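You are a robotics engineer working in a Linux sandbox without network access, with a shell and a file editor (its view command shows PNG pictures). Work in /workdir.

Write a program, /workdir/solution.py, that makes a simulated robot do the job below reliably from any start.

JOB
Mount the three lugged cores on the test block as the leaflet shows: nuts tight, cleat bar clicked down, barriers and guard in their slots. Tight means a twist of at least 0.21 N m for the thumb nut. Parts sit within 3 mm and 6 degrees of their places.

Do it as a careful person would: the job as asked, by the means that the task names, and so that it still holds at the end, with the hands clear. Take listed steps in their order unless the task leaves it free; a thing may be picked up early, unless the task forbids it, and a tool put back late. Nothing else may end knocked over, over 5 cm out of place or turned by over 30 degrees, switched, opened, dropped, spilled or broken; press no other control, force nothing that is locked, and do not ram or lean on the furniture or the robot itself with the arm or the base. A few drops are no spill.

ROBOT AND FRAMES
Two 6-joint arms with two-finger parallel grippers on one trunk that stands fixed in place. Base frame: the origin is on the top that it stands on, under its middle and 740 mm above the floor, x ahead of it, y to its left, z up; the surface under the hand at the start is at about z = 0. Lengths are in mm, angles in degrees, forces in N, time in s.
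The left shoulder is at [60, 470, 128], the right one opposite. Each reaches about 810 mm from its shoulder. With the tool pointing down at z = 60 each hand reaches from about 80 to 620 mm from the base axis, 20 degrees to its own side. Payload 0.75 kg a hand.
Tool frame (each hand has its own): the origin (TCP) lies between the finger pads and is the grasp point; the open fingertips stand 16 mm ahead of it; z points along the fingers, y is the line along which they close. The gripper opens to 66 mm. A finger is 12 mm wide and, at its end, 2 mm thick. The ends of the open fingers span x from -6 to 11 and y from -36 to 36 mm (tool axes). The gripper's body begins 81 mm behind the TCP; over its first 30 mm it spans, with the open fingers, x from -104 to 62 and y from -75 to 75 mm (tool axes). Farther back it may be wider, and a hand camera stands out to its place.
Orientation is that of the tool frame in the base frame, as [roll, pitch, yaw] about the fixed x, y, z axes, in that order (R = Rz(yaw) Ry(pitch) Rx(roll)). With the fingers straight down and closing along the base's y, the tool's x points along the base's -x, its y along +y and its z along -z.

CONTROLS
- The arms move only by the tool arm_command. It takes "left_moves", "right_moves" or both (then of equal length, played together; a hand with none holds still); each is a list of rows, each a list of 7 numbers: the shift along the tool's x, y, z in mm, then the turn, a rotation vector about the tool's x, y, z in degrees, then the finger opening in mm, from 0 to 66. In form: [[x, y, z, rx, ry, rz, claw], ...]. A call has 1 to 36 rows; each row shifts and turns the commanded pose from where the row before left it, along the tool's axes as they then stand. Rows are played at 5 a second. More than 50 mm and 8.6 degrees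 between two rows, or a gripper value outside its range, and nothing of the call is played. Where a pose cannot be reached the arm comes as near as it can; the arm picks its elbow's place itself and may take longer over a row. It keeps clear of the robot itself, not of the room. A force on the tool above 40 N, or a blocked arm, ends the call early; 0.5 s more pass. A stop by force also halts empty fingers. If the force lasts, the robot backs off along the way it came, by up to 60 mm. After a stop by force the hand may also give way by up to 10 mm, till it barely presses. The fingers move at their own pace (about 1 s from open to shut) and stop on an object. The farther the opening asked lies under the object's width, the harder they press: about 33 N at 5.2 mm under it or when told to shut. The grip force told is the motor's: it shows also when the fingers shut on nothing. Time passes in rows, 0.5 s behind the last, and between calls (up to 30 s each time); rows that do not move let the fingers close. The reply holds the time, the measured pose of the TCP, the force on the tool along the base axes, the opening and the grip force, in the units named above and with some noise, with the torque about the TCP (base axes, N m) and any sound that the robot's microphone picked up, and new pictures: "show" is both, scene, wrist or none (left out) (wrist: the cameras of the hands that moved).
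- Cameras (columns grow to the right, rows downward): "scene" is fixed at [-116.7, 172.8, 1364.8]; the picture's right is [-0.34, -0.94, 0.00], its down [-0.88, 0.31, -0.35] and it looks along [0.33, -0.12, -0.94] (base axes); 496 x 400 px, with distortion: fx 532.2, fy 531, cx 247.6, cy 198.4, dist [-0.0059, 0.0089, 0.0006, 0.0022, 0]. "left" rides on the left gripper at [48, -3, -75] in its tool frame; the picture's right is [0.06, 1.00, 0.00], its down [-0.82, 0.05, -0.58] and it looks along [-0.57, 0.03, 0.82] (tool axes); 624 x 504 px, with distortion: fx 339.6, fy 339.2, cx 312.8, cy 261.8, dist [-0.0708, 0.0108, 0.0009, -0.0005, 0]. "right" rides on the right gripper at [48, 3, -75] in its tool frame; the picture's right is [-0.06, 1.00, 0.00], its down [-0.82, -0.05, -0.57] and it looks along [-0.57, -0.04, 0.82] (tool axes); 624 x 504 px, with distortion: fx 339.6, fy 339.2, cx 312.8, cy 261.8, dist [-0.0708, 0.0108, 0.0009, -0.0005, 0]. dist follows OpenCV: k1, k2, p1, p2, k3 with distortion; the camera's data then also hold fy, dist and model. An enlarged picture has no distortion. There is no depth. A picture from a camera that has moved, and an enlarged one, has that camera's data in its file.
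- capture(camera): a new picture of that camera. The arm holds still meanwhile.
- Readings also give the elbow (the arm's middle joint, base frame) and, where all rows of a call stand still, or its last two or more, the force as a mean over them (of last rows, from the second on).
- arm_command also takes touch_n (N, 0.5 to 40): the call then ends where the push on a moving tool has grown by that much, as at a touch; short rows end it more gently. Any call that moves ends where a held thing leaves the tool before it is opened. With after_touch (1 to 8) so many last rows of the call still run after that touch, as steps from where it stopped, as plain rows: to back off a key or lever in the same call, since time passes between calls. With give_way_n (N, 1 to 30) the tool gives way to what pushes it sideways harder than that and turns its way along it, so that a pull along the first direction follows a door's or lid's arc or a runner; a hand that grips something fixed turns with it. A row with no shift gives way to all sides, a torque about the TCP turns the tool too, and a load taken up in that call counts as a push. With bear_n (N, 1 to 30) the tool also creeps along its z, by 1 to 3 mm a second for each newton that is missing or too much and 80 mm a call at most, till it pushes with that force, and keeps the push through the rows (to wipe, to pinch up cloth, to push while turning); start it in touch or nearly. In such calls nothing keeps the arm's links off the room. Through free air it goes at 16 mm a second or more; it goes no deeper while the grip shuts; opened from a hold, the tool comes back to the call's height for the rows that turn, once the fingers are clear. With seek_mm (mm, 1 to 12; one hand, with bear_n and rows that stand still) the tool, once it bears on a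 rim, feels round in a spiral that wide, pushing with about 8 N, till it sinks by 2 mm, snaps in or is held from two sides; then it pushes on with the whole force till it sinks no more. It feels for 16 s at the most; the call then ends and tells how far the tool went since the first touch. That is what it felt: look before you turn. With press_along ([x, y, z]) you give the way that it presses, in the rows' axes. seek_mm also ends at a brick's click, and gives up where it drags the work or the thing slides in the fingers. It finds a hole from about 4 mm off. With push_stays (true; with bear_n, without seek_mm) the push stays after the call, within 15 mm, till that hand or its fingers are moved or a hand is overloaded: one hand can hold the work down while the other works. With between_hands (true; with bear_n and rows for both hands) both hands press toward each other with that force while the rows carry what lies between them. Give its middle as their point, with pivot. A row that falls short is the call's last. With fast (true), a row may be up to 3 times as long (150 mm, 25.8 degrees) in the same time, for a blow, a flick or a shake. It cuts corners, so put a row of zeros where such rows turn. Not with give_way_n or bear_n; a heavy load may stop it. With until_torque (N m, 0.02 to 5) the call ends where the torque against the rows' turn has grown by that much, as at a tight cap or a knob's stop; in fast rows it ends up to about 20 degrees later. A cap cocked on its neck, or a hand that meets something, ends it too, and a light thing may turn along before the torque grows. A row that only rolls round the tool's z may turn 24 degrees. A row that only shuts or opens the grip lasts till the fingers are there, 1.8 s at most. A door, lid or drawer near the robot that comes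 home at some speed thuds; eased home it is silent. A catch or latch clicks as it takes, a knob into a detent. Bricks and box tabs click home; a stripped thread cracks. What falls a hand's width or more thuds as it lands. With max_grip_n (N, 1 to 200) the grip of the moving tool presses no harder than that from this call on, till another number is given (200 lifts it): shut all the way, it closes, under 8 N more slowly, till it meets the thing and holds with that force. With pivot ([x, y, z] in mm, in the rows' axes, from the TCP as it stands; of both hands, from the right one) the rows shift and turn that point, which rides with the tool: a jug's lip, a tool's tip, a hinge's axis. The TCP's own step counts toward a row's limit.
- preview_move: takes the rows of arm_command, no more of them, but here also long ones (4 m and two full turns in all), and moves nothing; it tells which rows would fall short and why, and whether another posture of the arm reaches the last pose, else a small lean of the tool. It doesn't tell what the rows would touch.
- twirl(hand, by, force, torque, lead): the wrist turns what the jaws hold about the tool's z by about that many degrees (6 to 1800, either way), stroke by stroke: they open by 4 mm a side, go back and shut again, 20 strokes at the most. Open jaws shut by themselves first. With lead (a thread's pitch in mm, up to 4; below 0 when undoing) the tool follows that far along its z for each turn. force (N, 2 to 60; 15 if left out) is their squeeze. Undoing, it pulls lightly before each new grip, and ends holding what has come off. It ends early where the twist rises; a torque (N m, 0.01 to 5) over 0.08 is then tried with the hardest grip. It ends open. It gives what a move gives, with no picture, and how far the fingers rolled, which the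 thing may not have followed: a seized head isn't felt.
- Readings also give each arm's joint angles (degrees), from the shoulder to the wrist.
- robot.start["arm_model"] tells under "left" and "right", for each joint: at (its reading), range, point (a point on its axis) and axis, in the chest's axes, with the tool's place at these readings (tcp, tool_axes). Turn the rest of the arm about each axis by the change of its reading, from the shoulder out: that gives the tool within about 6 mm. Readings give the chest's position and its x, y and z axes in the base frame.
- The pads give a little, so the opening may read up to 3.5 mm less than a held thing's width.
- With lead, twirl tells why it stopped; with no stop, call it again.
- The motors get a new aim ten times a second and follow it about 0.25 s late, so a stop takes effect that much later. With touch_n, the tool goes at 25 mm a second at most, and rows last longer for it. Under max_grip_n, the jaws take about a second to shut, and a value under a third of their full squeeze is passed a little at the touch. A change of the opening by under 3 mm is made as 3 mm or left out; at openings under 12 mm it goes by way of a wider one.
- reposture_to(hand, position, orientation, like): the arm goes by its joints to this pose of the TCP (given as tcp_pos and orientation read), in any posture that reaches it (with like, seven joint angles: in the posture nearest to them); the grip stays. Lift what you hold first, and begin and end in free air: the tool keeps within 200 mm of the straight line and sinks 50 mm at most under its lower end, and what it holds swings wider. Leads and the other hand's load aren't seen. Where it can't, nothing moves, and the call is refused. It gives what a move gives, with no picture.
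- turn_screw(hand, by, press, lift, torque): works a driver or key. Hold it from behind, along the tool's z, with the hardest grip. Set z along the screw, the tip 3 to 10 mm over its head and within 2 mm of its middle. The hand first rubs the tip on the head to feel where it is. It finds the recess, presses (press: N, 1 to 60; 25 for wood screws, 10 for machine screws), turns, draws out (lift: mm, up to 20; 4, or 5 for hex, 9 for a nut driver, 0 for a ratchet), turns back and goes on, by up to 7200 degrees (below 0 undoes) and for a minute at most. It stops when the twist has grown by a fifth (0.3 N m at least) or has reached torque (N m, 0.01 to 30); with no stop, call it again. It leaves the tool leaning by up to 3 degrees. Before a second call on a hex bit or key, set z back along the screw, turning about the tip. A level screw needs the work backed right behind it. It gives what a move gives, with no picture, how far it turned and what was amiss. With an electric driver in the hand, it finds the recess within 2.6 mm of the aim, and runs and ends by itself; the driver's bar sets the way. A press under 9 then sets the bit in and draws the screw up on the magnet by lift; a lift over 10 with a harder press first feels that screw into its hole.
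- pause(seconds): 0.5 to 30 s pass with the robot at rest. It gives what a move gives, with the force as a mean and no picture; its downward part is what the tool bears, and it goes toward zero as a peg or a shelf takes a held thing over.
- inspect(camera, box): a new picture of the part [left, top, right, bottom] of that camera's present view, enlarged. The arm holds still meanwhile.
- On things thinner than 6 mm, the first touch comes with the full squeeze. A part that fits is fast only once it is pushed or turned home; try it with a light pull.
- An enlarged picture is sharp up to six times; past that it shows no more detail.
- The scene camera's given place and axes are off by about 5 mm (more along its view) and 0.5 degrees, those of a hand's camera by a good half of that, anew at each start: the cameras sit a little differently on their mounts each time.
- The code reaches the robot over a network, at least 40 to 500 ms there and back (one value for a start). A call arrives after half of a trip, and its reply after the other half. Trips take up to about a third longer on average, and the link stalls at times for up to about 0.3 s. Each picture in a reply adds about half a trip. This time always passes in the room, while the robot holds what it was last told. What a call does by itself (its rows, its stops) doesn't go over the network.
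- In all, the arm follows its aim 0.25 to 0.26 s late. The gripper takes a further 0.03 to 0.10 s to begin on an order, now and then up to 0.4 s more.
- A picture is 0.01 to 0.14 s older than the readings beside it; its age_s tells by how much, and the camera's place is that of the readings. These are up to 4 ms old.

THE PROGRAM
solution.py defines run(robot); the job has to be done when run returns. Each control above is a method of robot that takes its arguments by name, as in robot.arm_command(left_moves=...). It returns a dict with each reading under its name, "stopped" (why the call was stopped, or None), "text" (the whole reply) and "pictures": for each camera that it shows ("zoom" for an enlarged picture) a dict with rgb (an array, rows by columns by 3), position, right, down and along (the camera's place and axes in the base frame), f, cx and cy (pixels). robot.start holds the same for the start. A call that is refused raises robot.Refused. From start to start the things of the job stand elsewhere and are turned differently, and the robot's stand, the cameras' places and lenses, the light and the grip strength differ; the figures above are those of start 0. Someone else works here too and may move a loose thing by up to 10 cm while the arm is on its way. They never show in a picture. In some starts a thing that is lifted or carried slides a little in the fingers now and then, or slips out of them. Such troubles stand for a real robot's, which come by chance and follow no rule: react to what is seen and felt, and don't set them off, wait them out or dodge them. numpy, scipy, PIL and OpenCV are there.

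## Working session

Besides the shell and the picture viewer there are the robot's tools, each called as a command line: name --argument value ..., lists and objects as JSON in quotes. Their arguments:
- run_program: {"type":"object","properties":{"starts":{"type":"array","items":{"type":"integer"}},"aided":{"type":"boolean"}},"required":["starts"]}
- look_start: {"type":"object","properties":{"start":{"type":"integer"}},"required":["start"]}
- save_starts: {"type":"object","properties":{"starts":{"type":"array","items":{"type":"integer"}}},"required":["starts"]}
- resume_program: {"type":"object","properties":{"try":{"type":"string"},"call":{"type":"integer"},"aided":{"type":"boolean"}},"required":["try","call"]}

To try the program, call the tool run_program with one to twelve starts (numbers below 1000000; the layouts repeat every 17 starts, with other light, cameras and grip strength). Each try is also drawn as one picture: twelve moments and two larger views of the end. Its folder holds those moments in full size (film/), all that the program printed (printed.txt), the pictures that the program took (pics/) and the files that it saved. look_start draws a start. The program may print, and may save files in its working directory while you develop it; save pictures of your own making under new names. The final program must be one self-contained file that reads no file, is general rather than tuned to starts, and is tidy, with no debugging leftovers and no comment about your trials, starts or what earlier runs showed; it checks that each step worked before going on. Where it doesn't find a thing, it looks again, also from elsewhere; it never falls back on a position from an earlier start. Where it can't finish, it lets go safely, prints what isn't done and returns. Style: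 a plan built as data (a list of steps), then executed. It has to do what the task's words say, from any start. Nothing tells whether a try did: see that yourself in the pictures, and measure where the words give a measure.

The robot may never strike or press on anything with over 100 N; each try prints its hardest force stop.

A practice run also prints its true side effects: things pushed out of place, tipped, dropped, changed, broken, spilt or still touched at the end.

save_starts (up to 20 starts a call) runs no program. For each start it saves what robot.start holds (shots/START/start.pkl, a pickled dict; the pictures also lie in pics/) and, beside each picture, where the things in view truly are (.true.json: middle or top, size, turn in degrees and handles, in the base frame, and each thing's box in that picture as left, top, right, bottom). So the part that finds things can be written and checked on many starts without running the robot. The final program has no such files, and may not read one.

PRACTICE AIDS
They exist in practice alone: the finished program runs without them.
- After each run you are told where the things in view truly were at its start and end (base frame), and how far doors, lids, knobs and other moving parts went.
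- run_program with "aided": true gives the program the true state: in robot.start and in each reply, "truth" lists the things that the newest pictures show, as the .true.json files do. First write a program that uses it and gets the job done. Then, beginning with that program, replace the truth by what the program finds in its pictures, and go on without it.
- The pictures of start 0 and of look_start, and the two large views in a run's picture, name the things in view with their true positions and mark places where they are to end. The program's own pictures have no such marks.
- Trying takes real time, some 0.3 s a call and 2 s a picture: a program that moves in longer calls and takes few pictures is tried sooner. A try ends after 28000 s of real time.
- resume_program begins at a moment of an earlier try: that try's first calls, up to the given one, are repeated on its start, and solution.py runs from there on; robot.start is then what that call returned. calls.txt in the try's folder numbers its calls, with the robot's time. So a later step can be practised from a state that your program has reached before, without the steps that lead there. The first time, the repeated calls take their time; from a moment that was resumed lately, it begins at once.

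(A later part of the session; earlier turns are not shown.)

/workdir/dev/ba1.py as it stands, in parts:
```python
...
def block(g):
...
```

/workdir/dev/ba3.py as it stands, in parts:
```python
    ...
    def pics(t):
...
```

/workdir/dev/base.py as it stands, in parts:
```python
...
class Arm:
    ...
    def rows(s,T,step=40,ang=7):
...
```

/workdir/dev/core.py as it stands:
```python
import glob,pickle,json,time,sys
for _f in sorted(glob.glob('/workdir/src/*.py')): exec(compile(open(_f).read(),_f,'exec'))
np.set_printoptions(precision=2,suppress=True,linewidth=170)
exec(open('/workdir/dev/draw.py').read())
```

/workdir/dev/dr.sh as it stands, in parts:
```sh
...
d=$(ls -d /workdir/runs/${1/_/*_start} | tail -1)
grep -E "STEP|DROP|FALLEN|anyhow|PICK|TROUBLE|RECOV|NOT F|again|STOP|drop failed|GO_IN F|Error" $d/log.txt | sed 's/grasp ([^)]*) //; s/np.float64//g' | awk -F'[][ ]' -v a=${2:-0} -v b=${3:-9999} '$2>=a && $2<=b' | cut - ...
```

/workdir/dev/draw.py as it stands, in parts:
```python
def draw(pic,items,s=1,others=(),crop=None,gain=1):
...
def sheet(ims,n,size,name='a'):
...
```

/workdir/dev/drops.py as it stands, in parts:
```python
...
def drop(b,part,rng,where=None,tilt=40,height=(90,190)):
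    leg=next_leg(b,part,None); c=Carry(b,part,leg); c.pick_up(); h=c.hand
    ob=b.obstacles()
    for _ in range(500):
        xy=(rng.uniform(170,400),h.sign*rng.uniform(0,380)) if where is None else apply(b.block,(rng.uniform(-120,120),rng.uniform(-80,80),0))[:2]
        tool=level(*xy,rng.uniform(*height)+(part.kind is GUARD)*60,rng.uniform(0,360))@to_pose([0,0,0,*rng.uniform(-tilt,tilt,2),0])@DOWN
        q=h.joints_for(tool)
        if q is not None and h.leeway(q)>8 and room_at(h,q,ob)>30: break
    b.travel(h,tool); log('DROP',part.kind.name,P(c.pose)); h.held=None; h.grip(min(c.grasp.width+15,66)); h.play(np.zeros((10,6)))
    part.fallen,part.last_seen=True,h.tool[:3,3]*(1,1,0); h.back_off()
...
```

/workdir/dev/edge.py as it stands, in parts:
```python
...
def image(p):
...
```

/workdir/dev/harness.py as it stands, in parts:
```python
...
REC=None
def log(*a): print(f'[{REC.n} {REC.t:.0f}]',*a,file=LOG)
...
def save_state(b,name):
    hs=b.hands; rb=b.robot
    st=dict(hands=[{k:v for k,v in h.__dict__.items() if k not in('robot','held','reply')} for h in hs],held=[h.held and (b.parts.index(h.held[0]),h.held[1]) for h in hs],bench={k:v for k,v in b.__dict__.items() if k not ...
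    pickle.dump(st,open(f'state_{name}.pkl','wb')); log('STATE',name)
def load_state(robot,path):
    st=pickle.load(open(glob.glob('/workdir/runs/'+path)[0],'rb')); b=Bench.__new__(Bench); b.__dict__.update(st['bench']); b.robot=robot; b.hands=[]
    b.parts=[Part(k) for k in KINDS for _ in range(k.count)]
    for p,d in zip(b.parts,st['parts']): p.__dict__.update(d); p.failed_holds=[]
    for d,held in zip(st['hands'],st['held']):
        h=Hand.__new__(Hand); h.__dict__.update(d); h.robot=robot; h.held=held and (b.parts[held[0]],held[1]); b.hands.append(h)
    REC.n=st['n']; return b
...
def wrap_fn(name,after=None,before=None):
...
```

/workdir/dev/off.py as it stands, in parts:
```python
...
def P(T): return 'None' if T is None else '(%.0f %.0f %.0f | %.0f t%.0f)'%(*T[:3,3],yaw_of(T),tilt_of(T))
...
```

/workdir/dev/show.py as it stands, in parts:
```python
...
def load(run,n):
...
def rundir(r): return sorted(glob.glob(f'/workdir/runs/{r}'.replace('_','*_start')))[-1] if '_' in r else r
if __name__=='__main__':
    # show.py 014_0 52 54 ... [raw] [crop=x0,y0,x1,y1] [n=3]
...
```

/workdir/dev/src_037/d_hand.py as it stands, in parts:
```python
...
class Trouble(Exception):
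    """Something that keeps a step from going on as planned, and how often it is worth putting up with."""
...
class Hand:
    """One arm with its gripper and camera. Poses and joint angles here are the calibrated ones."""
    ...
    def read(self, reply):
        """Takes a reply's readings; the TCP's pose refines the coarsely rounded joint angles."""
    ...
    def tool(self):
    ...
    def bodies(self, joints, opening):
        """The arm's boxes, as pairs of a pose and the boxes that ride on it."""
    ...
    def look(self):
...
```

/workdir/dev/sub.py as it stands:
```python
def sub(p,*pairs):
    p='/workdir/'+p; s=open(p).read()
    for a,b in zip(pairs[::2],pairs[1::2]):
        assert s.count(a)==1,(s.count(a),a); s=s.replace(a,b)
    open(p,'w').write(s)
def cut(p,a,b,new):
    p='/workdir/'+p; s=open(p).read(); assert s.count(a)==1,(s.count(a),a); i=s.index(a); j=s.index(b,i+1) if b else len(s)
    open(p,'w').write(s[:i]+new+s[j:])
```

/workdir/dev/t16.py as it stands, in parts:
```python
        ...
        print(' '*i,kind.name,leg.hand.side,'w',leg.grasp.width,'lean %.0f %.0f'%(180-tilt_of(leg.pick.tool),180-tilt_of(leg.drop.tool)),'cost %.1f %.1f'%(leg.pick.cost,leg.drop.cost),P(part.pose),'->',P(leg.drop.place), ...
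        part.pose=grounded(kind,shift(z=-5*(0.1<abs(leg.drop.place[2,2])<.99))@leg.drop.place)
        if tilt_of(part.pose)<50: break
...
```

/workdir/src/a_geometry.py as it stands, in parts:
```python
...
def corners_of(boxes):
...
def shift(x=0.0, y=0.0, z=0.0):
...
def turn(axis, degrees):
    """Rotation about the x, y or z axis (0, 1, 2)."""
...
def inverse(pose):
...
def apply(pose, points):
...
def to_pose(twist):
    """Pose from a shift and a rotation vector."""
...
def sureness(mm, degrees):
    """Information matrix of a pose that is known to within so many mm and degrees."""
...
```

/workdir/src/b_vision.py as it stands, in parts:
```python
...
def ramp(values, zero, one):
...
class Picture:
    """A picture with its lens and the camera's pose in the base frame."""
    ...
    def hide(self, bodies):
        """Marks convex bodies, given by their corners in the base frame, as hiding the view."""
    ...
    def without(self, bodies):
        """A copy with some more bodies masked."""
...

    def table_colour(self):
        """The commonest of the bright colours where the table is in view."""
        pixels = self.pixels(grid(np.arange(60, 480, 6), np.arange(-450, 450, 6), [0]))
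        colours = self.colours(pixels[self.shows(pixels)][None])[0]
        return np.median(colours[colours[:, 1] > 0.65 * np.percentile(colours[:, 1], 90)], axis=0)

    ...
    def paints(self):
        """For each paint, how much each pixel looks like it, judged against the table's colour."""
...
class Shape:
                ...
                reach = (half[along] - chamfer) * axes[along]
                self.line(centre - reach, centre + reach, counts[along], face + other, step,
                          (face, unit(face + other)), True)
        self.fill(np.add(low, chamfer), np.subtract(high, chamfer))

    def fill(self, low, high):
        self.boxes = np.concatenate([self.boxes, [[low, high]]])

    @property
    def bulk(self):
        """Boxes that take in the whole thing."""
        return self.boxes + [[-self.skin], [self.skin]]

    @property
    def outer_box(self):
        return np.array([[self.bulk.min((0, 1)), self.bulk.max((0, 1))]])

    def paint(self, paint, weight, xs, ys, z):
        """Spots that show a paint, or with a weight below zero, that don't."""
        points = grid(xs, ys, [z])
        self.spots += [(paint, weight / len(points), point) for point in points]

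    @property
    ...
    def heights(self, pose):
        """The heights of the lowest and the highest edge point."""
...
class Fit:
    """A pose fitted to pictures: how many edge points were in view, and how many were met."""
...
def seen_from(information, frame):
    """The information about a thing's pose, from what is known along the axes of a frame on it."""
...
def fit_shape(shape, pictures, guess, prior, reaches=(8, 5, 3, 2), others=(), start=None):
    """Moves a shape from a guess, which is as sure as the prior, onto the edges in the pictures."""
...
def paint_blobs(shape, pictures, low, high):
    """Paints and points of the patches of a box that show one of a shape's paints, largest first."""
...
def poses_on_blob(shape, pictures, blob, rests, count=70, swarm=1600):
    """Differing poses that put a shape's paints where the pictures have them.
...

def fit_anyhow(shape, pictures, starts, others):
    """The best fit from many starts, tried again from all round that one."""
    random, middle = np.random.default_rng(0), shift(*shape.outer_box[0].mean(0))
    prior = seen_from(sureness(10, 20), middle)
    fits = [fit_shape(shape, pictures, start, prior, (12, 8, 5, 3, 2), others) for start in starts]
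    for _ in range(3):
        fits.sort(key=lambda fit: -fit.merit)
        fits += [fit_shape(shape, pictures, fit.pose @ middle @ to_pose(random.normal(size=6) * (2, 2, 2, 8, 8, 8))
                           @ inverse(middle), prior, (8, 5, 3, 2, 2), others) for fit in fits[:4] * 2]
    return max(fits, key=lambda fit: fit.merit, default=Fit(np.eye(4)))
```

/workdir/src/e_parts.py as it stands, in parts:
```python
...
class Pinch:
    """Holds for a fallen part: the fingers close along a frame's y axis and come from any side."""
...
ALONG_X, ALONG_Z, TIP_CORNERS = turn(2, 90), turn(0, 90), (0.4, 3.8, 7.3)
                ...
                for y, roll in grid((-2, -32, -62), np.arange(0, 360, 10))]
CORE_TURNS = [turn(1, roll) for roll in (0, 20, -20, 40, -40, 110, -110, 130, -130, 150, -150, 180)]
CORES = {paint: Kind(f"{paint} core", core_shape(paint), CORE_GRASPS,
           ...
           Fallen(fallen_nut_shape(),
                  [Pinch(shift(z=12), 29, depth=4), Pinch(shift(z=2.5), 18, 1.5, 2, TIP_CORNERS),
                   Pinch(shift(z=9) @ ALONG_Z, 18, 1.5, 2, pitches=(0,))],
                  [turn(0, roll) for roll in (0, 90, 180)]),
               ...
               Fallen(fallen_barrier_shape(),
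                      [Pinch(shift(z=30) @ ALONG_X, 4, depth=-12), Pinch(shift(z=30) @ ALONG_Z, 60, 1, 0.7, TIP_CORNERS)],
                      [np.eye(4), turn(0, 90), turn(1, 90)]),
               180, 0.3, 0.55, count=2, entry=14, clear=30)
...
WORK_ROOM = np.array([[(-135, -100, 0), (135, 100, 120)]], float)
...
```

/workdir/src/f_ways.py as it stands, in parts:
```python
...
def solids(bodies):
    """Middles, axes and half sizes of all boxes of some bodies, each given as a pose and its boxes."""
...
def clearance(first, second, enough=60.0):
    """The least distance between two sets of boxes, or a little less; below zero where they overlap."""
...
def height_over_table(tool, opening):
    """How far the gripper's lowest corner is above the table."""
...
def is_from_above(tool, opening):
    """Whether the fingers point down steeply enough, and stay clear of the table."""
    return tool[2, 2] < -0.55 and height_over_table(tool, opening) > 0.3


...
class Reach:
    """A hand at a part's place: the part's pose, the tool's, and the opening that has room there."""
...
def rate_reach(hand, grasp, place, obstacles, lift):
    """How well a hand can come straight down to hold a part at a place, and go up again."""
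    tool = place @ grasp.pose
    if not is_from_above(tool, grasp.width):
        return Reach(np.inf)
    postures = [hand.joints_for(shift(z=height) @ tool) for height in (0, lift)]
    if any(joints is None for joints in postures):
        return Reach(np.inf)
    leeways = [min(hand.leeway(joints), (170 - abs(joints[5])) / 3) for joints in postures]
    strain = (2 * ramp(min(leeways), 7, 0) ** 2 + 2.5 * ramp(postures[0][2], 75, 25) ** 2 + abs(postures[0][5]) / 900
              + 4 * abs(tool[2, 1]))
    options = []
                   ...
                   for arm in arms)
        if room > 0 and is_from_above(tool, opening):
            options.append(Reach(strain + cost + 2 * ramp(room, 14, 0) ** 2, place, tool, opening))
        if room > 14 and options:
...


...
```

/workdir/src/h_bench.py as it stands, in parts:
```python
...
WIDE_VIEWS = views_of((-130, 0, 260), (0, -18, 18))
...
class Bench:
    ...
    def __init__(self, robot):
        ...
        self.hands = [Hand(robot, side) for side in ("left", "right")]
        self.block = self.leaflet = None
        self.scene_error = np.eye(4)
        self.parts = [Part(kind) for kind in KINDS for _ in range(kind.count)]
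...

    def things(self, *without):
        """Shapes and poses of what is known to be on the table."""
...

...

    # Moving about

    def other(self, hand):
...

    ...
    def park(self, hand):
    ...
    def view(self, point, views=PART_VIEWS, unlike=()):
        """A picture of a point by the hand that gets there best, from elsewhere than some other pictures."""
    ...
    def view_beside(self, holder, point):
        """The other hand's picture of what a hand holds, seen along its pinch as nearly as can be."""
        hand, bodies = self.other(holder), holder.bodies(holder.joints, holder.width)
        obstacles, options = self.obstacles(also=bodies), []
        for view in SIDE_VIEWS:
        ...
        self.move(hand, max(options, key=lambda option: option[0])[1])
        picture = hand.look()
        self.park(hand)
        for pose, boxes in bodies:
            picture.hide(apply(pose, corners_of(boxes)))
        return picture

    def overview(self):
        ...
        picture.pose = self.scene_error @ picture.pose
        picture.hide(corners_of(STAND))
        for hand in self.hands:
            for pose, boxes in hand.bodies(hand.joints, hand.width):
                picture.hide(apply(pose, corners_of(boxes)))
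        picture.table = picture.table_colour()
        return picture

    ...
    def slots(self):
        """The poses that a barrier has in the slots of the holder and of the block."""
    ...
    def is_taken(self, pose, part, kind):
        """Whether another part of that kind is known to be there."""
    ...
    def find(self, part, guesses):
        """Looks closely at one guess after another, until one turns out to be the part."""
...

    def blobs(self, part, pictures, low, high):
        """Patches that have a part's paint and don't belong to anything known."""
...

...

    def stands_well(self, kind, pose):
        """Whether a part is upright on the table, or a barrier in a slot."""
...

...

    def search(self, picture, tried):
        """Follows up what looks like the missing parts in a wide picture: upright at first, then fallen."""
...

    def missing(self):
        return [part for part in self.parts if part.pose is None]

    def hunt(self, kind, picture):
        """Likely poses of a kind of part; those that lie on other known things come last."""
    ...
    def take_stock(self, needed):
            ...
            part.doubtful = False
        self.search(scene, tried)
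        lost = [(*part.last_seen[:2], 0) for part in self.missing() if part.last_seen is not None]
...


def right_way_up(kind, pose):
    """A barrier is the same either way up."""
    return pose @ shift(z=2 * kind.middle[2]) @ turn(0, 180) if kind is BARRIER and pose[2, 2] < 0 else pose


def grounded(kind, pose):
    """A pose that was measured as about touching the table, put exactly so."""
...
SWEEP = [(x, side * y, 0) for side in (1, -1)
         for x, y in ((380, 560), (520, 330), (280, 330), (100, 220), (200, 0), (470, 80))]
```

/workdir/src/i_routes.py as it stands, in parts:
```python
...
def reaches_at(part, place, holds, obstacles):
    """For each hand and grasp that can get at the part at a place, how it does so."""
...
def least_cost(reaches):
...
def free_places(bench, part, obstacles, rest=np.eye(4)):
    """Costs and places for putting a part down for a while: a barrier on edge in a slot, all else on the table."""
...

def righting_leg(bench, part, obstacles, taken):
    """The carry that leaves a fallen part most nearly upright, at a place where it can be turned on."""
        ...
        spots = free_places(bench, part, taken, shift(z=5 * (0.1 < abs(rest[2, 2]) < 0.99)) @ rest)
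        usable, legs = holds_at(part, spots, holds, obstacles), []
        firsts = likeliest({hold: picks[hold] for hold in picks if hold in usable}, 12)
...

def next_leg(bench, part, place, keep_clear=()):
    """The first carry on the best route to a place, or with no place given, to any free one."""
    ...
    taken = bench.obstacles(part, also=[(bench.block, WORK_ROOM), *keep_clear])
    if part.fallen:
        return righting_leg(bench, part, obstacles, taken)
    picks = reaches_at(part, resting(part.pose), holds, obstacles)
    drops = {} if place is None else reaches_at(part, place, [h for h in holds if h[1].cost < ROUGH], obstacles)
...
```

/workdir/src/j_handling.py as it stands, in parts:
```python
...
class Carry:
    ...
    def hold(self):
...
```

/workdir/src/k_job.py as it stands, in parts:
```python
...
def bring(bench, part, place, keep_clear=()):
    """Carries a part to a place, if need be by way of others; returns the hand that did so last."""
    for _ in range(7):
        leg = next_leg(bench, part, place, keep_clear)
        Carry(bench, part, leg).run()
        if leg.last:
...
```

View /workdir/v/a.png

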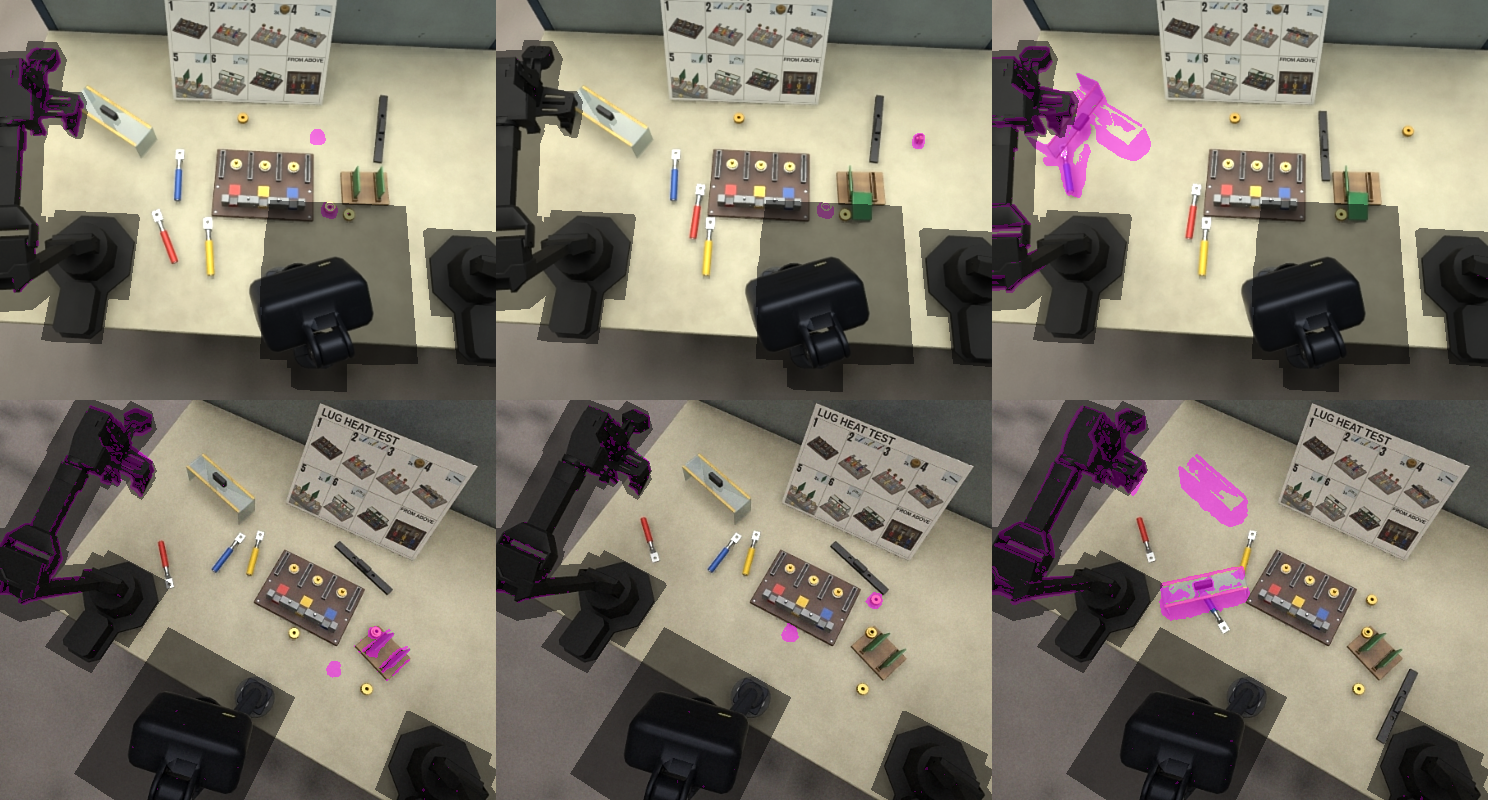

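```bash
cd /workdir; cat > /tmp/e1.py <<'E'
exec(open('/workdir/dev/sub.py').read())
sub('src/b_vision.py','''    def table_colour(self):''','''    def changes_since(self, earlier):
        """A copy that shows only what differs from an earlier picture of the same fixed camera."""
        now, then = (np.log(cv2.GaussianBlur(view.image / view.table, (0, 0), 1) + 0.1) for view in (self, earlier))
        picture = copy.copy(self)
        picture.hidden = cv2.erode(np.uint8(abs(now - then).max(2) < 0.12), np.ones((3, 3)))
        return picture

    def table_colour(self):''')
cut('src/b_vision.py','def fit_anyhow(',None,'''def fit_anyhow(shape, pictures, starts, others):
    """The best fit from many starts, tried again from all round that one; overlaps count against a fit."""
    random, middle = np.random.default_rng(0), shift(*shape.outer_box[0].mean(0))
    prior, around = seen_from(sureness(10, 20), middle), solids([(pose, other.boxes) for other, pose in others])

    def merit(fit):
        room = min(clearance(solids([(fit.pose, shape.boxes)]), around), shape.heights(fit.pose)[0])
        return fit.merit * (1 - 0.3 * ramp(room, -1.5, -4) - 0.3 * ramp(room, 6, 12))

    fits = [fit_shape(shape, pictures, start, prior, (12, 8, 5, 3, 2), others) for start in starts]
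    for _ in range(3):
        fits.sort(key=merit, reverse=True)
        fits += [fit_shape(shape, pictures, fit.pose @ middle @ to_pose(random.normal(size=6) * (2, 2, 2, 8, 8, 8))
                           @ inverse(middle), prior, (8, 5, 3, 2, 2), others) for fit in fits[:4] * 2]
    return max(fits, key=merit, default=Fit(np.eye(4)))
''')
sub('src/h_bench.py','''        self.block = self.leaflet = None
''','''        self.block = self.leaflet = self.calm_scene = None
''','''        picture.hide(corners_of(STAND))
        for hand in self.hands:
            for pose, boxes in hand.bodies(hand.joints, hand.width):
                picture.hide(apply(pose, corners_of(boxes)))
        picture.table''','''        picture.hide([*corners_of(STAND), *self.hands[0].corners, *self.hands[1].corners])
        picture.table''','''        picture = hand.look()
        self.park(hand)
        for pose, boxes in bodies:
            picture.hide(apply(pose, corners_of(boxes)))
        return picture''','''        picture = hand.look().without(holder.corners)
        self.park(hand)
        return picture''','''        hand, bodies = self.other(holder), holder.bodies(holder.joints, holder.width)
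        obstacles, options = self.obstacles(also=bodies), []''','''        hand = self.other(holder)
        obstacles, options = self.obstacles(also=holder.bodies(holder.joints, holder.width)), []''')
sub('src/d_hand.py','''    # Moving
''','''    @property
    def corners(self):
        """The corners of each of the arm's boxes, where they are now."""
        return np.vstack([apply(pose, corners_of(boxes)) for pose, boxes in self.bodies(self.joints, self.width)])

    # Moving
''')
cut('src/h_bench.py','    def blobs(self, part','    def stands_well','''    def unexplained(self, part, picture):
        """A picture without the known things that have one of a part's paints."""
        alike = [apply(pose, corners_of(shape.bulk)) for shape, pose in self.things(part)
                 if shape is LEAFLET or set(shape.main_paints) & set(part.kind.shape.main_paints)]
        return picture.without(np.vstack([corners_of(STAND), apply(self.block, corners_of(BLOCK_PAINTS)), *alike]))

    def find_fallen(self, part, point, tries=2):
        """Finds a part that may lie in any way near a point, from three sides."""
        kind, shape, pictures, part.pose = part.kind, part.kind.fallen.shape, [], None
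        for _ in range(3):
            pictures += filter(None, [self.view(point, unlike=pictures)])
        masked = [self.unexplained(part, picture) for picture in pictures]
        blobs = paint_blobs(shape, masked, (*point[:2] - 110, 2), (*point[:2] + 110, 110)) if pictures else []
        for blob in blobs[:2]:
            fit = fit_anyhow(shape, pictures, poses_on_blob(shape, masked, blob, kind.fallen.rests), self.things(part))
            pose = right_way_up(kind, fit.pose)
            if fit.share > 0.8 * kind.least_share and fit.met > 70 and not self.is_taken(pose, part, kind):
                part.pose, part.fallen = grounded(kind, pose), not self.stands_well(kind, pose)
                middle = apply(part.pose, kind.middle)
                if tries > 1 and np.linalg.norm((middle - point)[:2]) > 45:
                    self.find_fallen(part, middle, tries - 1)
                return

''')
cut('src/h_bench.py','    def search(self, picture, tried)','    def missing','''    def search_upright(self, picture):
        """Follows up what looks like the missing parts in a wide picture."""
        if self.leaflet is not None:
            picture = picture.without(apply(self.leaflet, corners_of(LEAFLET.bulk)))
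        for kind in KINDS:
            missing = [part for part in self.missing() if part.kind is kind and not part.fallen]
            if missing:
                guesses = iter(self.slots() if kind is BARRIER else self.hunt(kind, picture))
                for part in missing:
                    self.find(part, guesses)

    def search_fallen(self, part, picture, tried):
        """Follows up the nearest patches of a part's paints in a wide picture."""
        blobs = paint_blobs(part.kind.fallen.shape, [picture], (*TABLE_LOW, 16), (*TABLE_HIGH, 16))
        points = [points.mean(0) for _, points in blobs if len(points) < 1500]
        for point in sorted(points, key=lambda point: np.linalg.norm(point - part.last_seen))[:3]:
            if part.pose is None and all(np.linalg.norm(point - other) > 40 for other in tried):
                tried.append(point)
                self.find_fallen(part, point)

    def lost(self):
        return [part for part in self.missing() if part.last_seen is not None and part.kind.fallen]

''')
cut('src/h_bench.py','        self.search(scene, tried)','\n\ndef right_way_up','''        self.search_upright(scene)
        for part in self.lost():
            changes = scene.changes_since(self.calm_scene)
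            self.search_fallen(part, changes.without([*self.hands[0].corners, *self.hands[1].corners]), tried)
        for point in [*[(*part.last_seen[:2], 0) for part in self.lost()] * 2, self.block[:3, 3], *SWEEP]:
            if not any(part.kind is needed or part.fallen or not self.surveyed for part in self.missing()):
                break
            picture = self.view(point, WIDE_VIEWS, unlike=[picture] if picture else ())
            if picture:
                self.search_upright(picture)
                for part in self.lost():
                    self.search_fallen(part, self.unexplained(part, picture), tried)
        for part in self.missing():
            part.last_seen = self.block[:3, 3] if part.last_seen is None else part.last_seen
        if not (self.surveyed and self.missing()):
            self.calm_scene = scene
        self.surveyed = True
''')
E
python3 /tmp/e1.py; grep -E "anyhow|FALLEN" runs/038_start8/log.txt | cut -c1-200 | sed 's/np.float64//g'
```

```text
[84 240] FALLEN thumb nut (207.5 -26.5 16.0) -> None True ('truth', [([204.0, -11.0, 9.0], 0), ([162.0, -244.0, 9.0], 0), ([313.0, -203.0, 21.0], 180)])
[91 265] FALLEN thumb nut (168.4 -259.1 16.0) -> None True ('truth', [([204.0, -11.0, 9.0], 0), ([162.0, -244.0, 9.0], 0), ([313.0, -203.0, 21.0], 180)])
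[99 292] FALLEN thumb nut (360.0 184.0 16.0) -> None True ('truth', [([204.0, -11.0, 9.0], 0), ([162.0, -244.0, 9.0], 0), ([313.0, -203.0, 21.0], 180)])
[109 322]  anyhow thumb nut* [104, 106, 109] 70 (314.8 -201.7 30.5 | 172.9 t177.5) 186 200
[109 322] FALLEN thumb nut (319.0 -189.5 16.0) -> (314.8 -201.7 30.5 | 172.9 t177.5) True ('truth', [313.0, -203.0, 21.0], 180, '(314.6 -202.0 22.5)')
[130 403]  anyhow thumb nut* [125, 127, 130] 70 (314.0 -201.6 30.5 | -54.7 t177.4) 170 185
[130 403] FALLEN thumb nut (314.2 -202.8 21.5) -> (314.0 -201.6 30.5 | -54.7 t177.4) True ('truth', [312.0, -203.0, 21.0], 180, '(313.8 -201.9 22.5)')
[152 486]  anyhow thumb nut* [147, 149, 152] 70 (313.1 -200.7 6.7 | 54.3 t6.9) 91 122
[152 486] FALLEN thumb nut (313.5 -203.0 21.2) -> (313.1 -200.7 6.7 | 54.3 t6.9) True ('truth', [311.0, -203.0, 21.0], 180, '(312.6 -201.5 14.7)')
[194 626]  anyhow thumb nut* [189, 191, 194] 70 (409.1 -176.8 0.7 | -108.0 t1.1) 193 204
[194 626] FALLEN thumb nut (412.0 -182.0 16.0) -> (409.1 -176.8 0.2 | -108.0 t1.1) False ('truth', [408.0, -178.0, 9.0], 0, '(409.2 -177.0 8.2)')
[220 700]  anyhow blue core* [215, 217, 220] 70 (270.0 143.7 9.0 | -152.9 t6.1) 273 321
[220 700] FALLEN blue core (256.9 170.0 16.0) -> (270.0 143.7 7.3 | -152.9 t6.1) True ('truth', [267.0, 145.0, 17.0], 7, '(269.8 144.5 14.8)')
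[252 774]  anyhow blue core* [247, 249, 252] 70 (169.3 199.4 0.1 | 150.1 t3.2) 283 337
[252 774] FALLEN blue core (170.6 199.7 7.4) -> (169.3 199.4 0.2 | 150.1 t3.2) False ('truth', [168.0, 200.0, 9.0], 0, '(169.6 199.2 7.7)')
[282 863]  anyhow cleat bar* [277, 279, 282] 70 (175.3 -348.3 0.8 | -2.9 t0.3) 562 605
[282 863] FALLEN cleat bar (176.2 -350.4 16.0) -> (175.3 -348.3 -0.0 | -2.9 t0.3) False ('truth', [175.0, -350.0, 12.0], 0, '(175.3 -348.4 11.2)')
[308 941]  anyhow guard* [304, 306, 308] 70 (197.3 240.8 0.5 | 132.8 t0.2) 415 533
[314 967]  anyhow guard* [310, 312, 314] 70 (197.5 241.1 0.1 | -47.2 t0.1) 504 590
[314 967] FALLEN guard (197.1 240.7 45.8) -> (197.5 241.1 0.1 | -47.2 t0.1) False ('truth', [196.0, 241.0, 47.0], 0, '(197.5 241.0 45.6)')
[314 967] FALLEN guard (144.8 281.6 16.0) -> (197.5 241.1 0.1 | -47.2 t0.1) False ('truth', [196.0, 241.0, 47.0], 0, '(197.5 241.0 45.6)')
```

```bash
cd /workdir/dev; cat > t18.py <<'E'
"""t18.py RUN STATE 'kind' pics...: offline find_fallen"""
from off import *
import show
def replay(run,state,name,nums,point=None,draw_it=False):
    d=show.rundir(run); b=load(d.split('/')[-1]+f'/state_{state}.pkl'); pics=[]
    for n in nums:
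        q=show.load(d,n); p=Picture.__new__(Picture); p.__dict__.update(q.__dict__); pics.append(p)
    parts=[p for p in b.parts if p.kind.name==name and not p.mounted]; part=min(parts,key=lambda p:(p.pose is not None,not p.fallen))
    it=iter(pics); b.view=lambda *a,**k: next(it,None)
    if point is None: point=apply(pics[0].d['tool'],(-45,0,140))
    global fit_anyhow
    old=fit_anyhow; fits=[]
    def fa(*a): f=old(*a); fits.append(f); print('  fit',P(f.pose),f.met,f.seen); return f
    fit_anyhow=fa; t=time.time(); b.find_fallen(part,np.array(point,float),1); fit_anyhow=old
    print(run,name,nums,P(part.pose),part.fallen,'%.1fs'%(time.time()-t))
    if draw_it and fits:
        ims=[draw(p,[(part.kind.fallen.shape,fits[0].pose,b.things(part))],1,gain=1.2) for p in pics]; sheet(ims,3,(624,504))
    return b,part
if __name__=='__main__':
    replay(sys.argv[1],sys.argv[2],sys.argv[3],list(map(int,sys.argv[4:])),draw_it=True)
E
cat > /tmp/t.py <<'E'
import sys; sys.path.insert(0,'/workdir/dev')
from t18 import *
for nums in ([104,106,109],[125,127,130],[147,149,152]): replay('038_8','r0','thumb nut',nums,draw_it=True)
E
OMP_NUM_THREADS=1 python3 /tmp/t.py
```

```text
038_8 thumb nut [104, 106, 109] (315 -202 30 | -31 t178) True 6.8s
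038_8 thumb nut [125, 127, 130] (314 -202 30 | 126 t178) True 6.6s
038_8 thumb nut [147, 149, 152] (312 -202 30 | 10 t179) True 6.1s
```

```bash
cd /workdir; cat > /tmp/e2.py <<'E'
exec(open('/workdir/dev/sub.py').read())
sub('src/e_parts.py','''CORE_TURNS = [turn(1, roll) for roll in (0, 20, -20, 40, -40, 110, -110, 130, -130, 150, -150, 180)]''',
'''CORE_TURNS = [turn(1, roll) for roll in (0, 20, -20, 40, -40, 100, -100, 130, -130, 180)]''',
'''[Pinch(shift(z=12), 29, depth=4), Pinch(shift(z=2.5), 18, 1.5, 2, TIP_CORNERS),
                   Pinch(shift(z=9) @ ALONG_Z, 18, 1.5, 2, pitches=(0,))],''',
'''[Pinch(shift(z=12), 29, depth=4), Pinch(shift(z=9.5), 29, 0.3, 3),
                   Pinch(shift(z=2.5), 18, 4, 2, TIP_CORNERS), Pinch(shift(z=9) @ ALONG_Z, 18, 1.5, 2, pitches=(0,))],''',
'''[Pinch(shift(z=30) @ ALONG_X, 4, depth=-12), Pinch(shift(z=30) @ ALONG_Z, 60, 1, 0.7, TIP_CORNERS)],''',
'''[Pinch(shift(z=30) @ ALONG_X, 4, depth=-12),
                       *(Pinch(shift(0, y, 30) @ ALONG_Z, 60, 1 + abs(y) / 20, 0.7, TIP_CORNERS) for y in (0, -24, 24))],''')
sub('src/f_ways.py','''    """Whether the fingers point down steeply enough, and stay clear of the table."""
    return tool[2, 2] < -0.55 and height_over_table(tool, opening) > 0.3''','''    """Whether the fingers point down steeply enough, and at most graze the table."""
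    return tool[2, 2] < -0.55 and height_over_table(tool, opening) > -1.2''',
'''            options.append(Reach(strain + cost + 2 * ramp(room, 14, 0) ** 2, place, tool, opening))''',
'''            cost += 2 * ramp(room, 14, 0) ** 2 + 2 * ramp(height_over_table(tool, opening), 1, -1.2)
            options.append(Reach(strain + cost, place, tool, opening))''')
cut('src/i_routes.py','def righting_leg(','        usable, legs =','''def righting_leg(bench, part, keep_clear, as_it_fell):
    """The carry that leaves a fallen part most nearly upright, at a place where it can be turned on.

    One that fell close to other things is first taken out by the surest hold.
    """
    obstacles, taken = bench.obstacles(part), bench.obstacles(part, also=[(bench.block, WORK_ROOM), *keep_clear])
    holds, better = list(itertools.product(bench.hands, part.kind.fallen.grasps)), []
    picks = reaches_at(part, part.pose, holds, obstacles)
    for reach in picks.values():
        reach.cost += 3 * (1 + reach.tool[2, 2])
    if as_it_fell and clearance(solids([(part.pose, part.kind.shape.outer_box)]), obstacles) < 12:
        picks = {hold: reach for hold, reach in picks.items() if reach.cost < least_cost(picks) + 0.8}
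    for rest in part.kind.fallen.rests if picks else ():
        spots = free_places(bench, part, taken, shift(z=2 * (0.1 < abs(rest[2, 2]) < 0.99)) @ rest)
''')
sub('src/i_routes.py','''    if part.fallen:
        return righting_leg(bench, part, obstacles, taken)
''','','def next_leg(bench, part, place, keep_clear=()):','def next_leg(bench, part, place, keep_clear):')
sub('src/k_job.py','''    for _ in range(7):
        leg = next_leg(bench, part, place, keep_clear)
''','''    for count in range(9):
        if part.fallen:
            leg = righting_leg(bench, part, keep_clear, as_it_fell=count == 0)
        else:
            leg = next_leg(bench, part, place, keep_clear)
''')
E
python3 /tmp/e2.py; sed -i 's/leg=next_leg(b,part,None)/leg=next_leg(b,part,None,())/' dev/drops.py; sed -i 's/leg=next_leg(b,part,None)/leg=righting_leg(b,part,(),i==0)/; s/shift(z=-5\*/shift(z=-2*/' dev/t16.py; grep -n "next_leg" dev/*.py | cut -c1-120; cd dev; OMP_NUM_THREADS=1 timeout 550 python3 t16.py 036_start33 1
```

```text
dev/drops.py:3:    leg=next_leg(b,part,None,()); c=Carry(b,part,leg); c.pick_up(); h=c.hand
 thumb nut left w 29 lean 37 52 cost 0.8 0.3 (289 405 18 | 0 t180) -> (326 392 14 | 60 t90) 9.8s
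  thumb nut left w 29 lean 37 53 cost 0.7 0.2 (326 392 14 | 60 t90) -> (330 400 0 | 60 t0) 14.5s
 thumb nut left w 29 lean 38 52 cost 0.8 0.4 (129 228 18 | 0 t180) -> (210 209 14 | -90 t90) 9.5s
  thumb nut left w 29 lean 37 53 cost 0.7 0.2 (210 209 14 | -90 t90) -> (210 200 0 | 45 t0) 11.8s
 blue core left w 18 lean 21 43 cost 1.1 4.5 (229 260 18 | 0 t180) -> (210 274 17 | 90 t130) 8.2s
  blue core left w 18 lean 0 30 cost 0.2 2.8 (210 274 15 | 90 t130) -> (210 273 13 | 90 t100) 6.8s
   blue core left w 18 lean 30 50 cost 4.0 3.8 (210 273 11 | 90 t100) -> (210 277 5 | 90 t20) 7.4s
 blue core left w 18 lean 27 35 cost 3.1 2.7 (133 26 18 | 0 t180) -> (167 245 17 | 120 t130) 8.4s
  blue core left w 18 lean 18 35 cost 0.3 2.6 (167 245 15 | 120 t130) -> (166 246 13 | 120 t100) 7.7s
   blue core left w 18 lean 30 50 cost 4.1 3.8 (166 246 11 | 120 t100) -> (171 242 5 | 60 t20) 5.4s
 cleat bar left w 22 lean 30 48 cost 1.0 2.8 (141 127 24 | 0 t180) -> (166 206 24 | -150 t140) 5.2s
  cleat bar left w 24 lean 0 45 cost 0.3 3.3 (172 197 11 | -150 t90) -> (174 193 9 | 30 t45) 5.3s
 cleat bar left w 24 lean 0 45 cost 0.3 3.3 (179 283 11 | -114 t90) -> (174 233 9 | 30 t45) 5.7s
 guard left w 4 lean 2 52 cost 1.6 1.5 (399 310 76 | 170 t140) -> (364 440 35 | -90 t90) 2.1s
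  guard left w 50 lean 37 53 cost 0.6 0.1 (364 440 35 | -90 t90) -> (370 440 0 | -120 t0) 0.7s
 guard left w 4 lean 0 0 cost 1.6 1.5 (150 196 35 | -29 t90) -> (284 440 35 | 90 t90) 1.9s
  guard left w 50 lean 37 53 cost 0.6 0.1 (284 440 35 | 90 t90) -> (370 440 0 | -120 t0) 0.9s
 barrier left w 60 lean 45 45 cost 2.7 0.9 (194 213 2 | 76 t90) -> (340 -137 47 | -90 t90) 19.2s
  barrier right w 4 lean 38 52 cost 1.6 0.1 (340 -137 47 | -90 t90) -> (370 -136 12 | 90 t0) 2.8s
 barrier right w 60 lean 7 7 cost 0.6 0.5 (187 -140 2 | 114 t90) -> (410 -550 2 | 90 t90) 20.3s
  barrier right w 60 lean 37 52 cost 1.6 0.7 (410 -550 2 | 90 t90) -> (400 -136 47 | -90 t90) 19.4s
   barrier right w 4 lean 38 52 cost 0.7 0.1 (400 -136 47 | -90 t90) -> (370 -136 12 | 90 t0) 2.8s
```

```bash
cd /workdir; cat > /tmp/e3.py <<'E'
exec(open('/workdir/dev/sub.py').read())
sub('src/e_parts.py','(0, 20, -20, 40, -40, 100, -100, 130, -130, 180)','(0, 35, -35, 100, -100, 130, -130, 180)')
E
python3 /tmp/e3.py
cat > dev/slips.py <<'E'
"""experiment: the real job, with a forced slip in the chosen steps"""
SLIP=[None]; RNG=[None]; CHOSEN=[range(10)]; SPAN=[(10,48)]
_play=Hand.play
def play(self,rows,**o):
    if self.held and SLIP[0] is not None and not o and self.opening==0:
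        if SLIP[0]<len(rows):
            k=SLIP[0]; SLIP[0]=None; w=min(self.width+8,66); part=self.held[0]
            rs=[[*map(float,r),0.] for r in rows[:k]]+[[*map(float,r),w] for r in rows[k:k+3]]+[[0]*6+[w]]*2
            self.read(self.robot.arm_command(**{f'{self.side}_moves':rs[:36]},show='none')); log('DROP',part.kind.name,P(self.tool@self.held[1]))
            self.read(self.robot.arm_command(**{f'{self.side}_moves':[[0]*6+[w]]*3},show='none'))
            self.held=None; self.opening=w; raise Trouble(f"the {part.kind.name} slipped out of the fingers")
        SLIP[0]-=len(rows)
    return _play(self,rows,**o)
Hand.play=play
def _arm(b,step):
    i=[s is step for s in PLAN].index(True); seed=int(abs(b.block[0,3])*1000)%100000
    SLIP[0]=int(np.random.default_rng(seed+i).integers(*SPAN[0])) if i in CHOSEN[0] else None
wrap_fn('carry_out',before=_arm)
wrap_fn('bring',before=lambda b,part,place,k=(): save_state(b,f'b{REC.n}') if part.fallen else None)
E
cat > solution.py <<'E'
exec(open('/workdir/dev/harness.py').read()); exec(open('/workdir/dev/slips.py').read())
E
cd dev; python3 -c "exec(open('core.py').read()); print('ok')"
```

```text
ok
```

run_program --starts '[14,15]'

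```text
start 14: the program crashed; ended at 278 s after 115 calls; force stops 0; side effects: none; picture: runs/039_start14/film.png
truly, at the start (base frame, mm): lugged core middle [122.0, 139.0, 9.0], turned -13.0 degrees; lugged core middle [486.0, 531.0, 9.0], turned 77.0 degrees; lugged core middle [241.0, 406.0, 9.0], turned -84.0 degrees; phase barrier middle [375.0, -49.0, 42.0], turned -112.0 degrees; phase barrier middle [353.0, -105.0, 42.0], turned -112.0 degrees; terminal guard middle [464.0, 269.0, 47.0], turned 100.0 degrees; thumb nut middle [510.0, -32.0, 9.0], turned -99.0 degrees; thumb nut middle [332.0, -227.0, 9.0], turned 77.0 degrees; thumb nut middle [132.0, -175.0, 9.0], turned -173.0 degrees; cleat bar middle [557.0, -247.0, 12.0], turned 60.0 degrees; slotted plywood holder middle [364.0, -77.0, 13.0], turned -112.0 degrees; leaflet middle [657.0, 195.0, 133.0], turned -90.0 degrees
truly, at the end (base frame, mm): lugged core middle [122.0, 139.0, 9.0], turned -13.0 degrees; lugged core middle [486.0, 531.0, 9.0], turned 77.0 degrees; lugged core middle [307.0, 229.0, 48.0], turned -81.0 degrees; phase barrier middle [375.0, -49.0, 42.0], turned -112.0 degrees; phase barrier middle [353.0, -105.0, 42.0], turned -112.0 degrees; terminal guard middle [464.0, 269.0, 47.0], turned 100.0 degrees; thumb nut middle [510.0, -32.0, 9.0], turned -99.0 degrees; thumb nut middle [332.0, -227.0, 9.0], turned 77.0 degrees; thumb nut middle [132.0, -175.0, 9.0], turned -173.0 degrees; cleat bar middle [557.0, -247.0, 12.0], turned 60.0 degrees; leaflet middle [657.0, 195.0, 133.0], turned -90.0 degrees; slotted plywood holder middle [364.0, -77.0, 13.0], turned -112.0 degrees
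Traceback (most recent call last):
  File "<string>", line 139, in run
  File "/workdir/src/k_job.py", line 114, in run
    carry_out(bench, left[0])
    ~~~~~~~~~^^^^^^^^^^^^^^^^
  File "<string>", line 106, in f
  File "<string>", line 106, in f
  File "/workdir/src/k_job.py", line 102, in carry_out
    return mount(bench, step)
  File "<string>", line 106, in f
  File "/workdir/src/k_job.py", line 64, in mount
    hand = bring(bench, part, place @ shift(z=step.above))
  File "<string>", line 105, in f
  File "<string>", line 19, in <lambda>
  File "<string>", line 86, in save_state
_pickle.PicklingError: Can't pickle <class '<run_path>.Picture'>: import of module '<run_path>' failed

start 15: the program crashed; ended at 268 s after 89 calls; force stops 0; side effects: none; picture: runs/039_start15/film.png
truly, at the start (base frame, mm): lugged core middle [488.0, 52.0, 9.0], turned -27.0 degrees; lugged core middle [355.0, 245.0, 9.0], turned 129.0 degrees; lugged core middle [189.0, 300.0, 9.0], turned 67.0 degrees; phase barrier middle [355.0, -284.0, 42.0], turned -114.0 degrees; phase barrier middle [331.0, -339.0, 42.0], turned -114.0 degrees; terminal guard middle [489.0, 349.0, 47.0], turned 91.0 degrees; thumb nut middle [325.0, -177.0, 9.0], turned 97.0 degrees; thumb nut middle [220.0, -301.0, 9.0], turned 156.0 degrees; thumb nut middle [244.0, -195.0, 9.0], turned -116.0 degrees; cleat bar middle [499.0, -201.0, 12.0], turned -109.0 degrees; slotted plywood holder middle [343.0, -311.0, 13.0], turned -114.0 degrees; leaflet middle [677.0, -11.0, 133.0], turned -87.0 degrees
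truly, at the end (base frame, mm): lugged core middle [488.0, 52.0, 9.0], turned -27.0 degrees; lugged core middle [355.0, 245.0, 9.0], turned 129.0 degrees; lugged core middle [285.0, 143.0, 18.0], turned -159.0 degrees; phase barrier middle [355.0, -284.0, 42.0], turned -114.0 degrees; phase barrier middle [331.0, -339.0, 42.0], turned -114.0 degrees; terminal guard middle [489.0, 349.0, 47.0], turned 91.0 degrees; thumb nut middle [325.0, -177.0, 9.0], turned 97.0 degrees; thumb nut middle [244.0, -195.0, 9.0], turned -116.0 degrees; cleat bar middle [499.0, -201.0, 12.0], turned -109.0 degrees; leaflet middle [677.0, -11.0, 133.0], turned -87.0 degrees; slotted plywood holder middle [343.0, -311.0, 13.0], turned -114.0 degrees
Traceback (most recent call last):
  File "<string>", line 139, in run
  File "/workdir/src/k_job.py", line 114, in run
    carry_out(bench, left[0])
    ~~~~~~~~~^^^^^^^^^^^^^^^^
  File "<string>", line 106, in f
  File "<string>", line 106, in f
  File "/workdir/src/k_job.py", line 102, in carry_out
    return mount(bench, step)
  File "<string>", line 106, in f
  File "/workdir/src/k_job.py", line 64, in mount
    hand = bring(bench, part, place @ shift(z=step.above))
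  File "<string>", line 105, in f
  File "<string>", line 19, in <lambda>
  File "<string>", line 86, in save_state
_pickle.PicklingError: Can't pickle <class '<run_path>.Picture'>: import of module '<run_path>' failed
```

```bash
cd /workdir; cat > /tmp/e4.py <<'E'
exec(open('/workdir/dev/sub.py').read())
sub('dev/harness.py',"if k not in('robot','hands','parts')},parts","if k not in('robot','hands','parts','calm_scene')},calm=b.calm_scene and dict(image=b.calm_scene.image.astype(np.uint8),table=b.calm_scene.table),parts",
"b.robot=robot; b.hands=[]\n","b.robot=robot; b.hands=[]; b.calm_scene=None\n    if st.get('calm'): b.calm_scene=Picture.__new__(Picture); b.calm_scene.__dict__.update(st['calm'])\n")
E
python3 /tmp/e4.py; grep -c calm dev/harness.py
```

```text
3
```

run_program --starts '[14,15]' --aided true

```text
start 14: the program ran to its end; ended at 2735 s after 1093 calls; force stops 0; side effects: none; picture: runs/040_start14/film.png
truly, at the start (base frame, mm): lugged core middle [122.0, 139.0, 9.0], turned -13.0 degrees; lugged core middle [486.0, 531.0, 9.0], turned 77.0 degrees; lugged core middle [241.0, 406.0, 9.0], turned -84.0 degrees; phase barrier middle [375.0, -49.0, 42.0], turned -112.0 degrees; phase barrier middle [353.0, -105.0, 42.0], turned -112.0 degrees; terminal guard middle [464.0, 269.0, 47.0], turned 100.0 degrees; thumb nut middle [510.0, -32.0, 9.0], turned -99.0 degrees; thumb nut middle [332.0, -227.0, 9.0], turned 77.0 degrees; thumb nut middle [132.0, -175.0, 9.0], turned -173.0 degrees; cleat bar middle [557.0, -247.0, 12.0], turned 60.0 degrees; slotted plywood holder middle [364.0, -77.0, 13.0], turned -112.0 degrees; leaflet middle [657.0, 195.0, 133.0], turned -90.0 degrees
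truly, at the end (base frame, mm): lugged core middle [308.0, 151.0, 41.0], turned -90.0 degrees; lugged core middle [307.0, 75.0, 41.0], turned -90.0 degrees; lugged core middle [307.0, 225.0, 41.0], turned -90.0 degrees; phase barrier middle [375.0, -49.0, 42.0], turned -112.0 degrees; phase barrier middle [353.0, -105.0, 42.0], turned -112.0 degrees; terminal guard middle [464.0, 269.0, 47.0], turned 100.0 degrees; thumb nut middle [370.0, 225.0, 45.0], turned 82.0 degrees; thumb nut middle [370.0, 150.0, 45.0], turned 126.0 degrees; thumb nut middle [370.0, 75.0, 45.0], turned -139.0 degrees; cleat bar middle [552.0, -243.0, 12.0], turned 58.0 degrees
Stopped: the fingers didn't close on the cleat bar. Not done: cleat bar clicked down; barrier between red and yellow; barrier between yellow and blue; guard in its slots.

start 15: the program ran to its end; ended at 520 s after 206 calls; force stops 0; side effects: none; picture: runs/040_start15/film.png
truly, at the start (base frame, mm): lugged core middle [488.0, 52.0, 9.0], turned -27.0 degrees; lugged core middle [355.0, 245.0, 9.0], turned 129.0 degrees; lugged core middle [189.0, 300.0, 9.0], turned 67.0 degrees; phase barrier middle [355.0, -284.0, 42.0], turned -114.0 degrees; phase barrier middle [331.0, -339.0, 42.0], turned -114.0 degrees; terminal guard middle [489.0, 349.0, 47.0], turned 91.0 degrees; thumb nut middle [325.0, -177.0, 9.0], turned 97.0 degrees; thumb nut middle [220.0, -301.0, 9.0], turned 156.0 degrees; thumb nut middle [244.0, -195.0, 9.0], turned -116.0 degrees; cleat bar middle [499.0, -201.0, 12.0], turned -109.0 degrees; slotted plywood holder middle [343.0, -311.0, 13.0], turned -114.0 degrees; leaflet middle [677.0, -11.0, 133.0], turned -87.0 degrees
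truly, at the end (base frame, mm): lugged core middle [306.0, 1.0, 41.0], turned -90.0 degrees; lugged core middle [371.0, 52.0, 30.0], turned -82.0 degrees; lugged core middle [306.0, 76.0, 41.0], turned -90.0 degrees; phase barrier middle [355.0, -284.0, 42.0], turned -114.0 degrees; phase barrier middle [331.0, -339.0, 42.0], turned -114.0 degrees; terminal guard middle [489.0, 349.0, 47.0], turned 91.0 degrees; thumb nut middle [325.0, -177.0, 9.0], turned 97.0 degrees; thumb nut middle [220.0, -301.0, 9.0], turned 156.0 degrees; thumb nut middle [244.0, -195.0, 9.0], turned -116.0 degrees; cleat bar middle [499.0, -201.0, 12.0], turned -109.0 degrees; slotted plywood holder middle [343.0, -311.0, 13.0], turned -114.0 degrees
Stopped: neither hand can get at the fallen blue core. Not done: blue core on its stud; thumb nut tight on the red core; thumb nut tight on the yellow core; thumb nut tight on the blue core; cleat bar clicked down; barrier between red and yellow; barrier between yellow and blue; guard in its slots.
```

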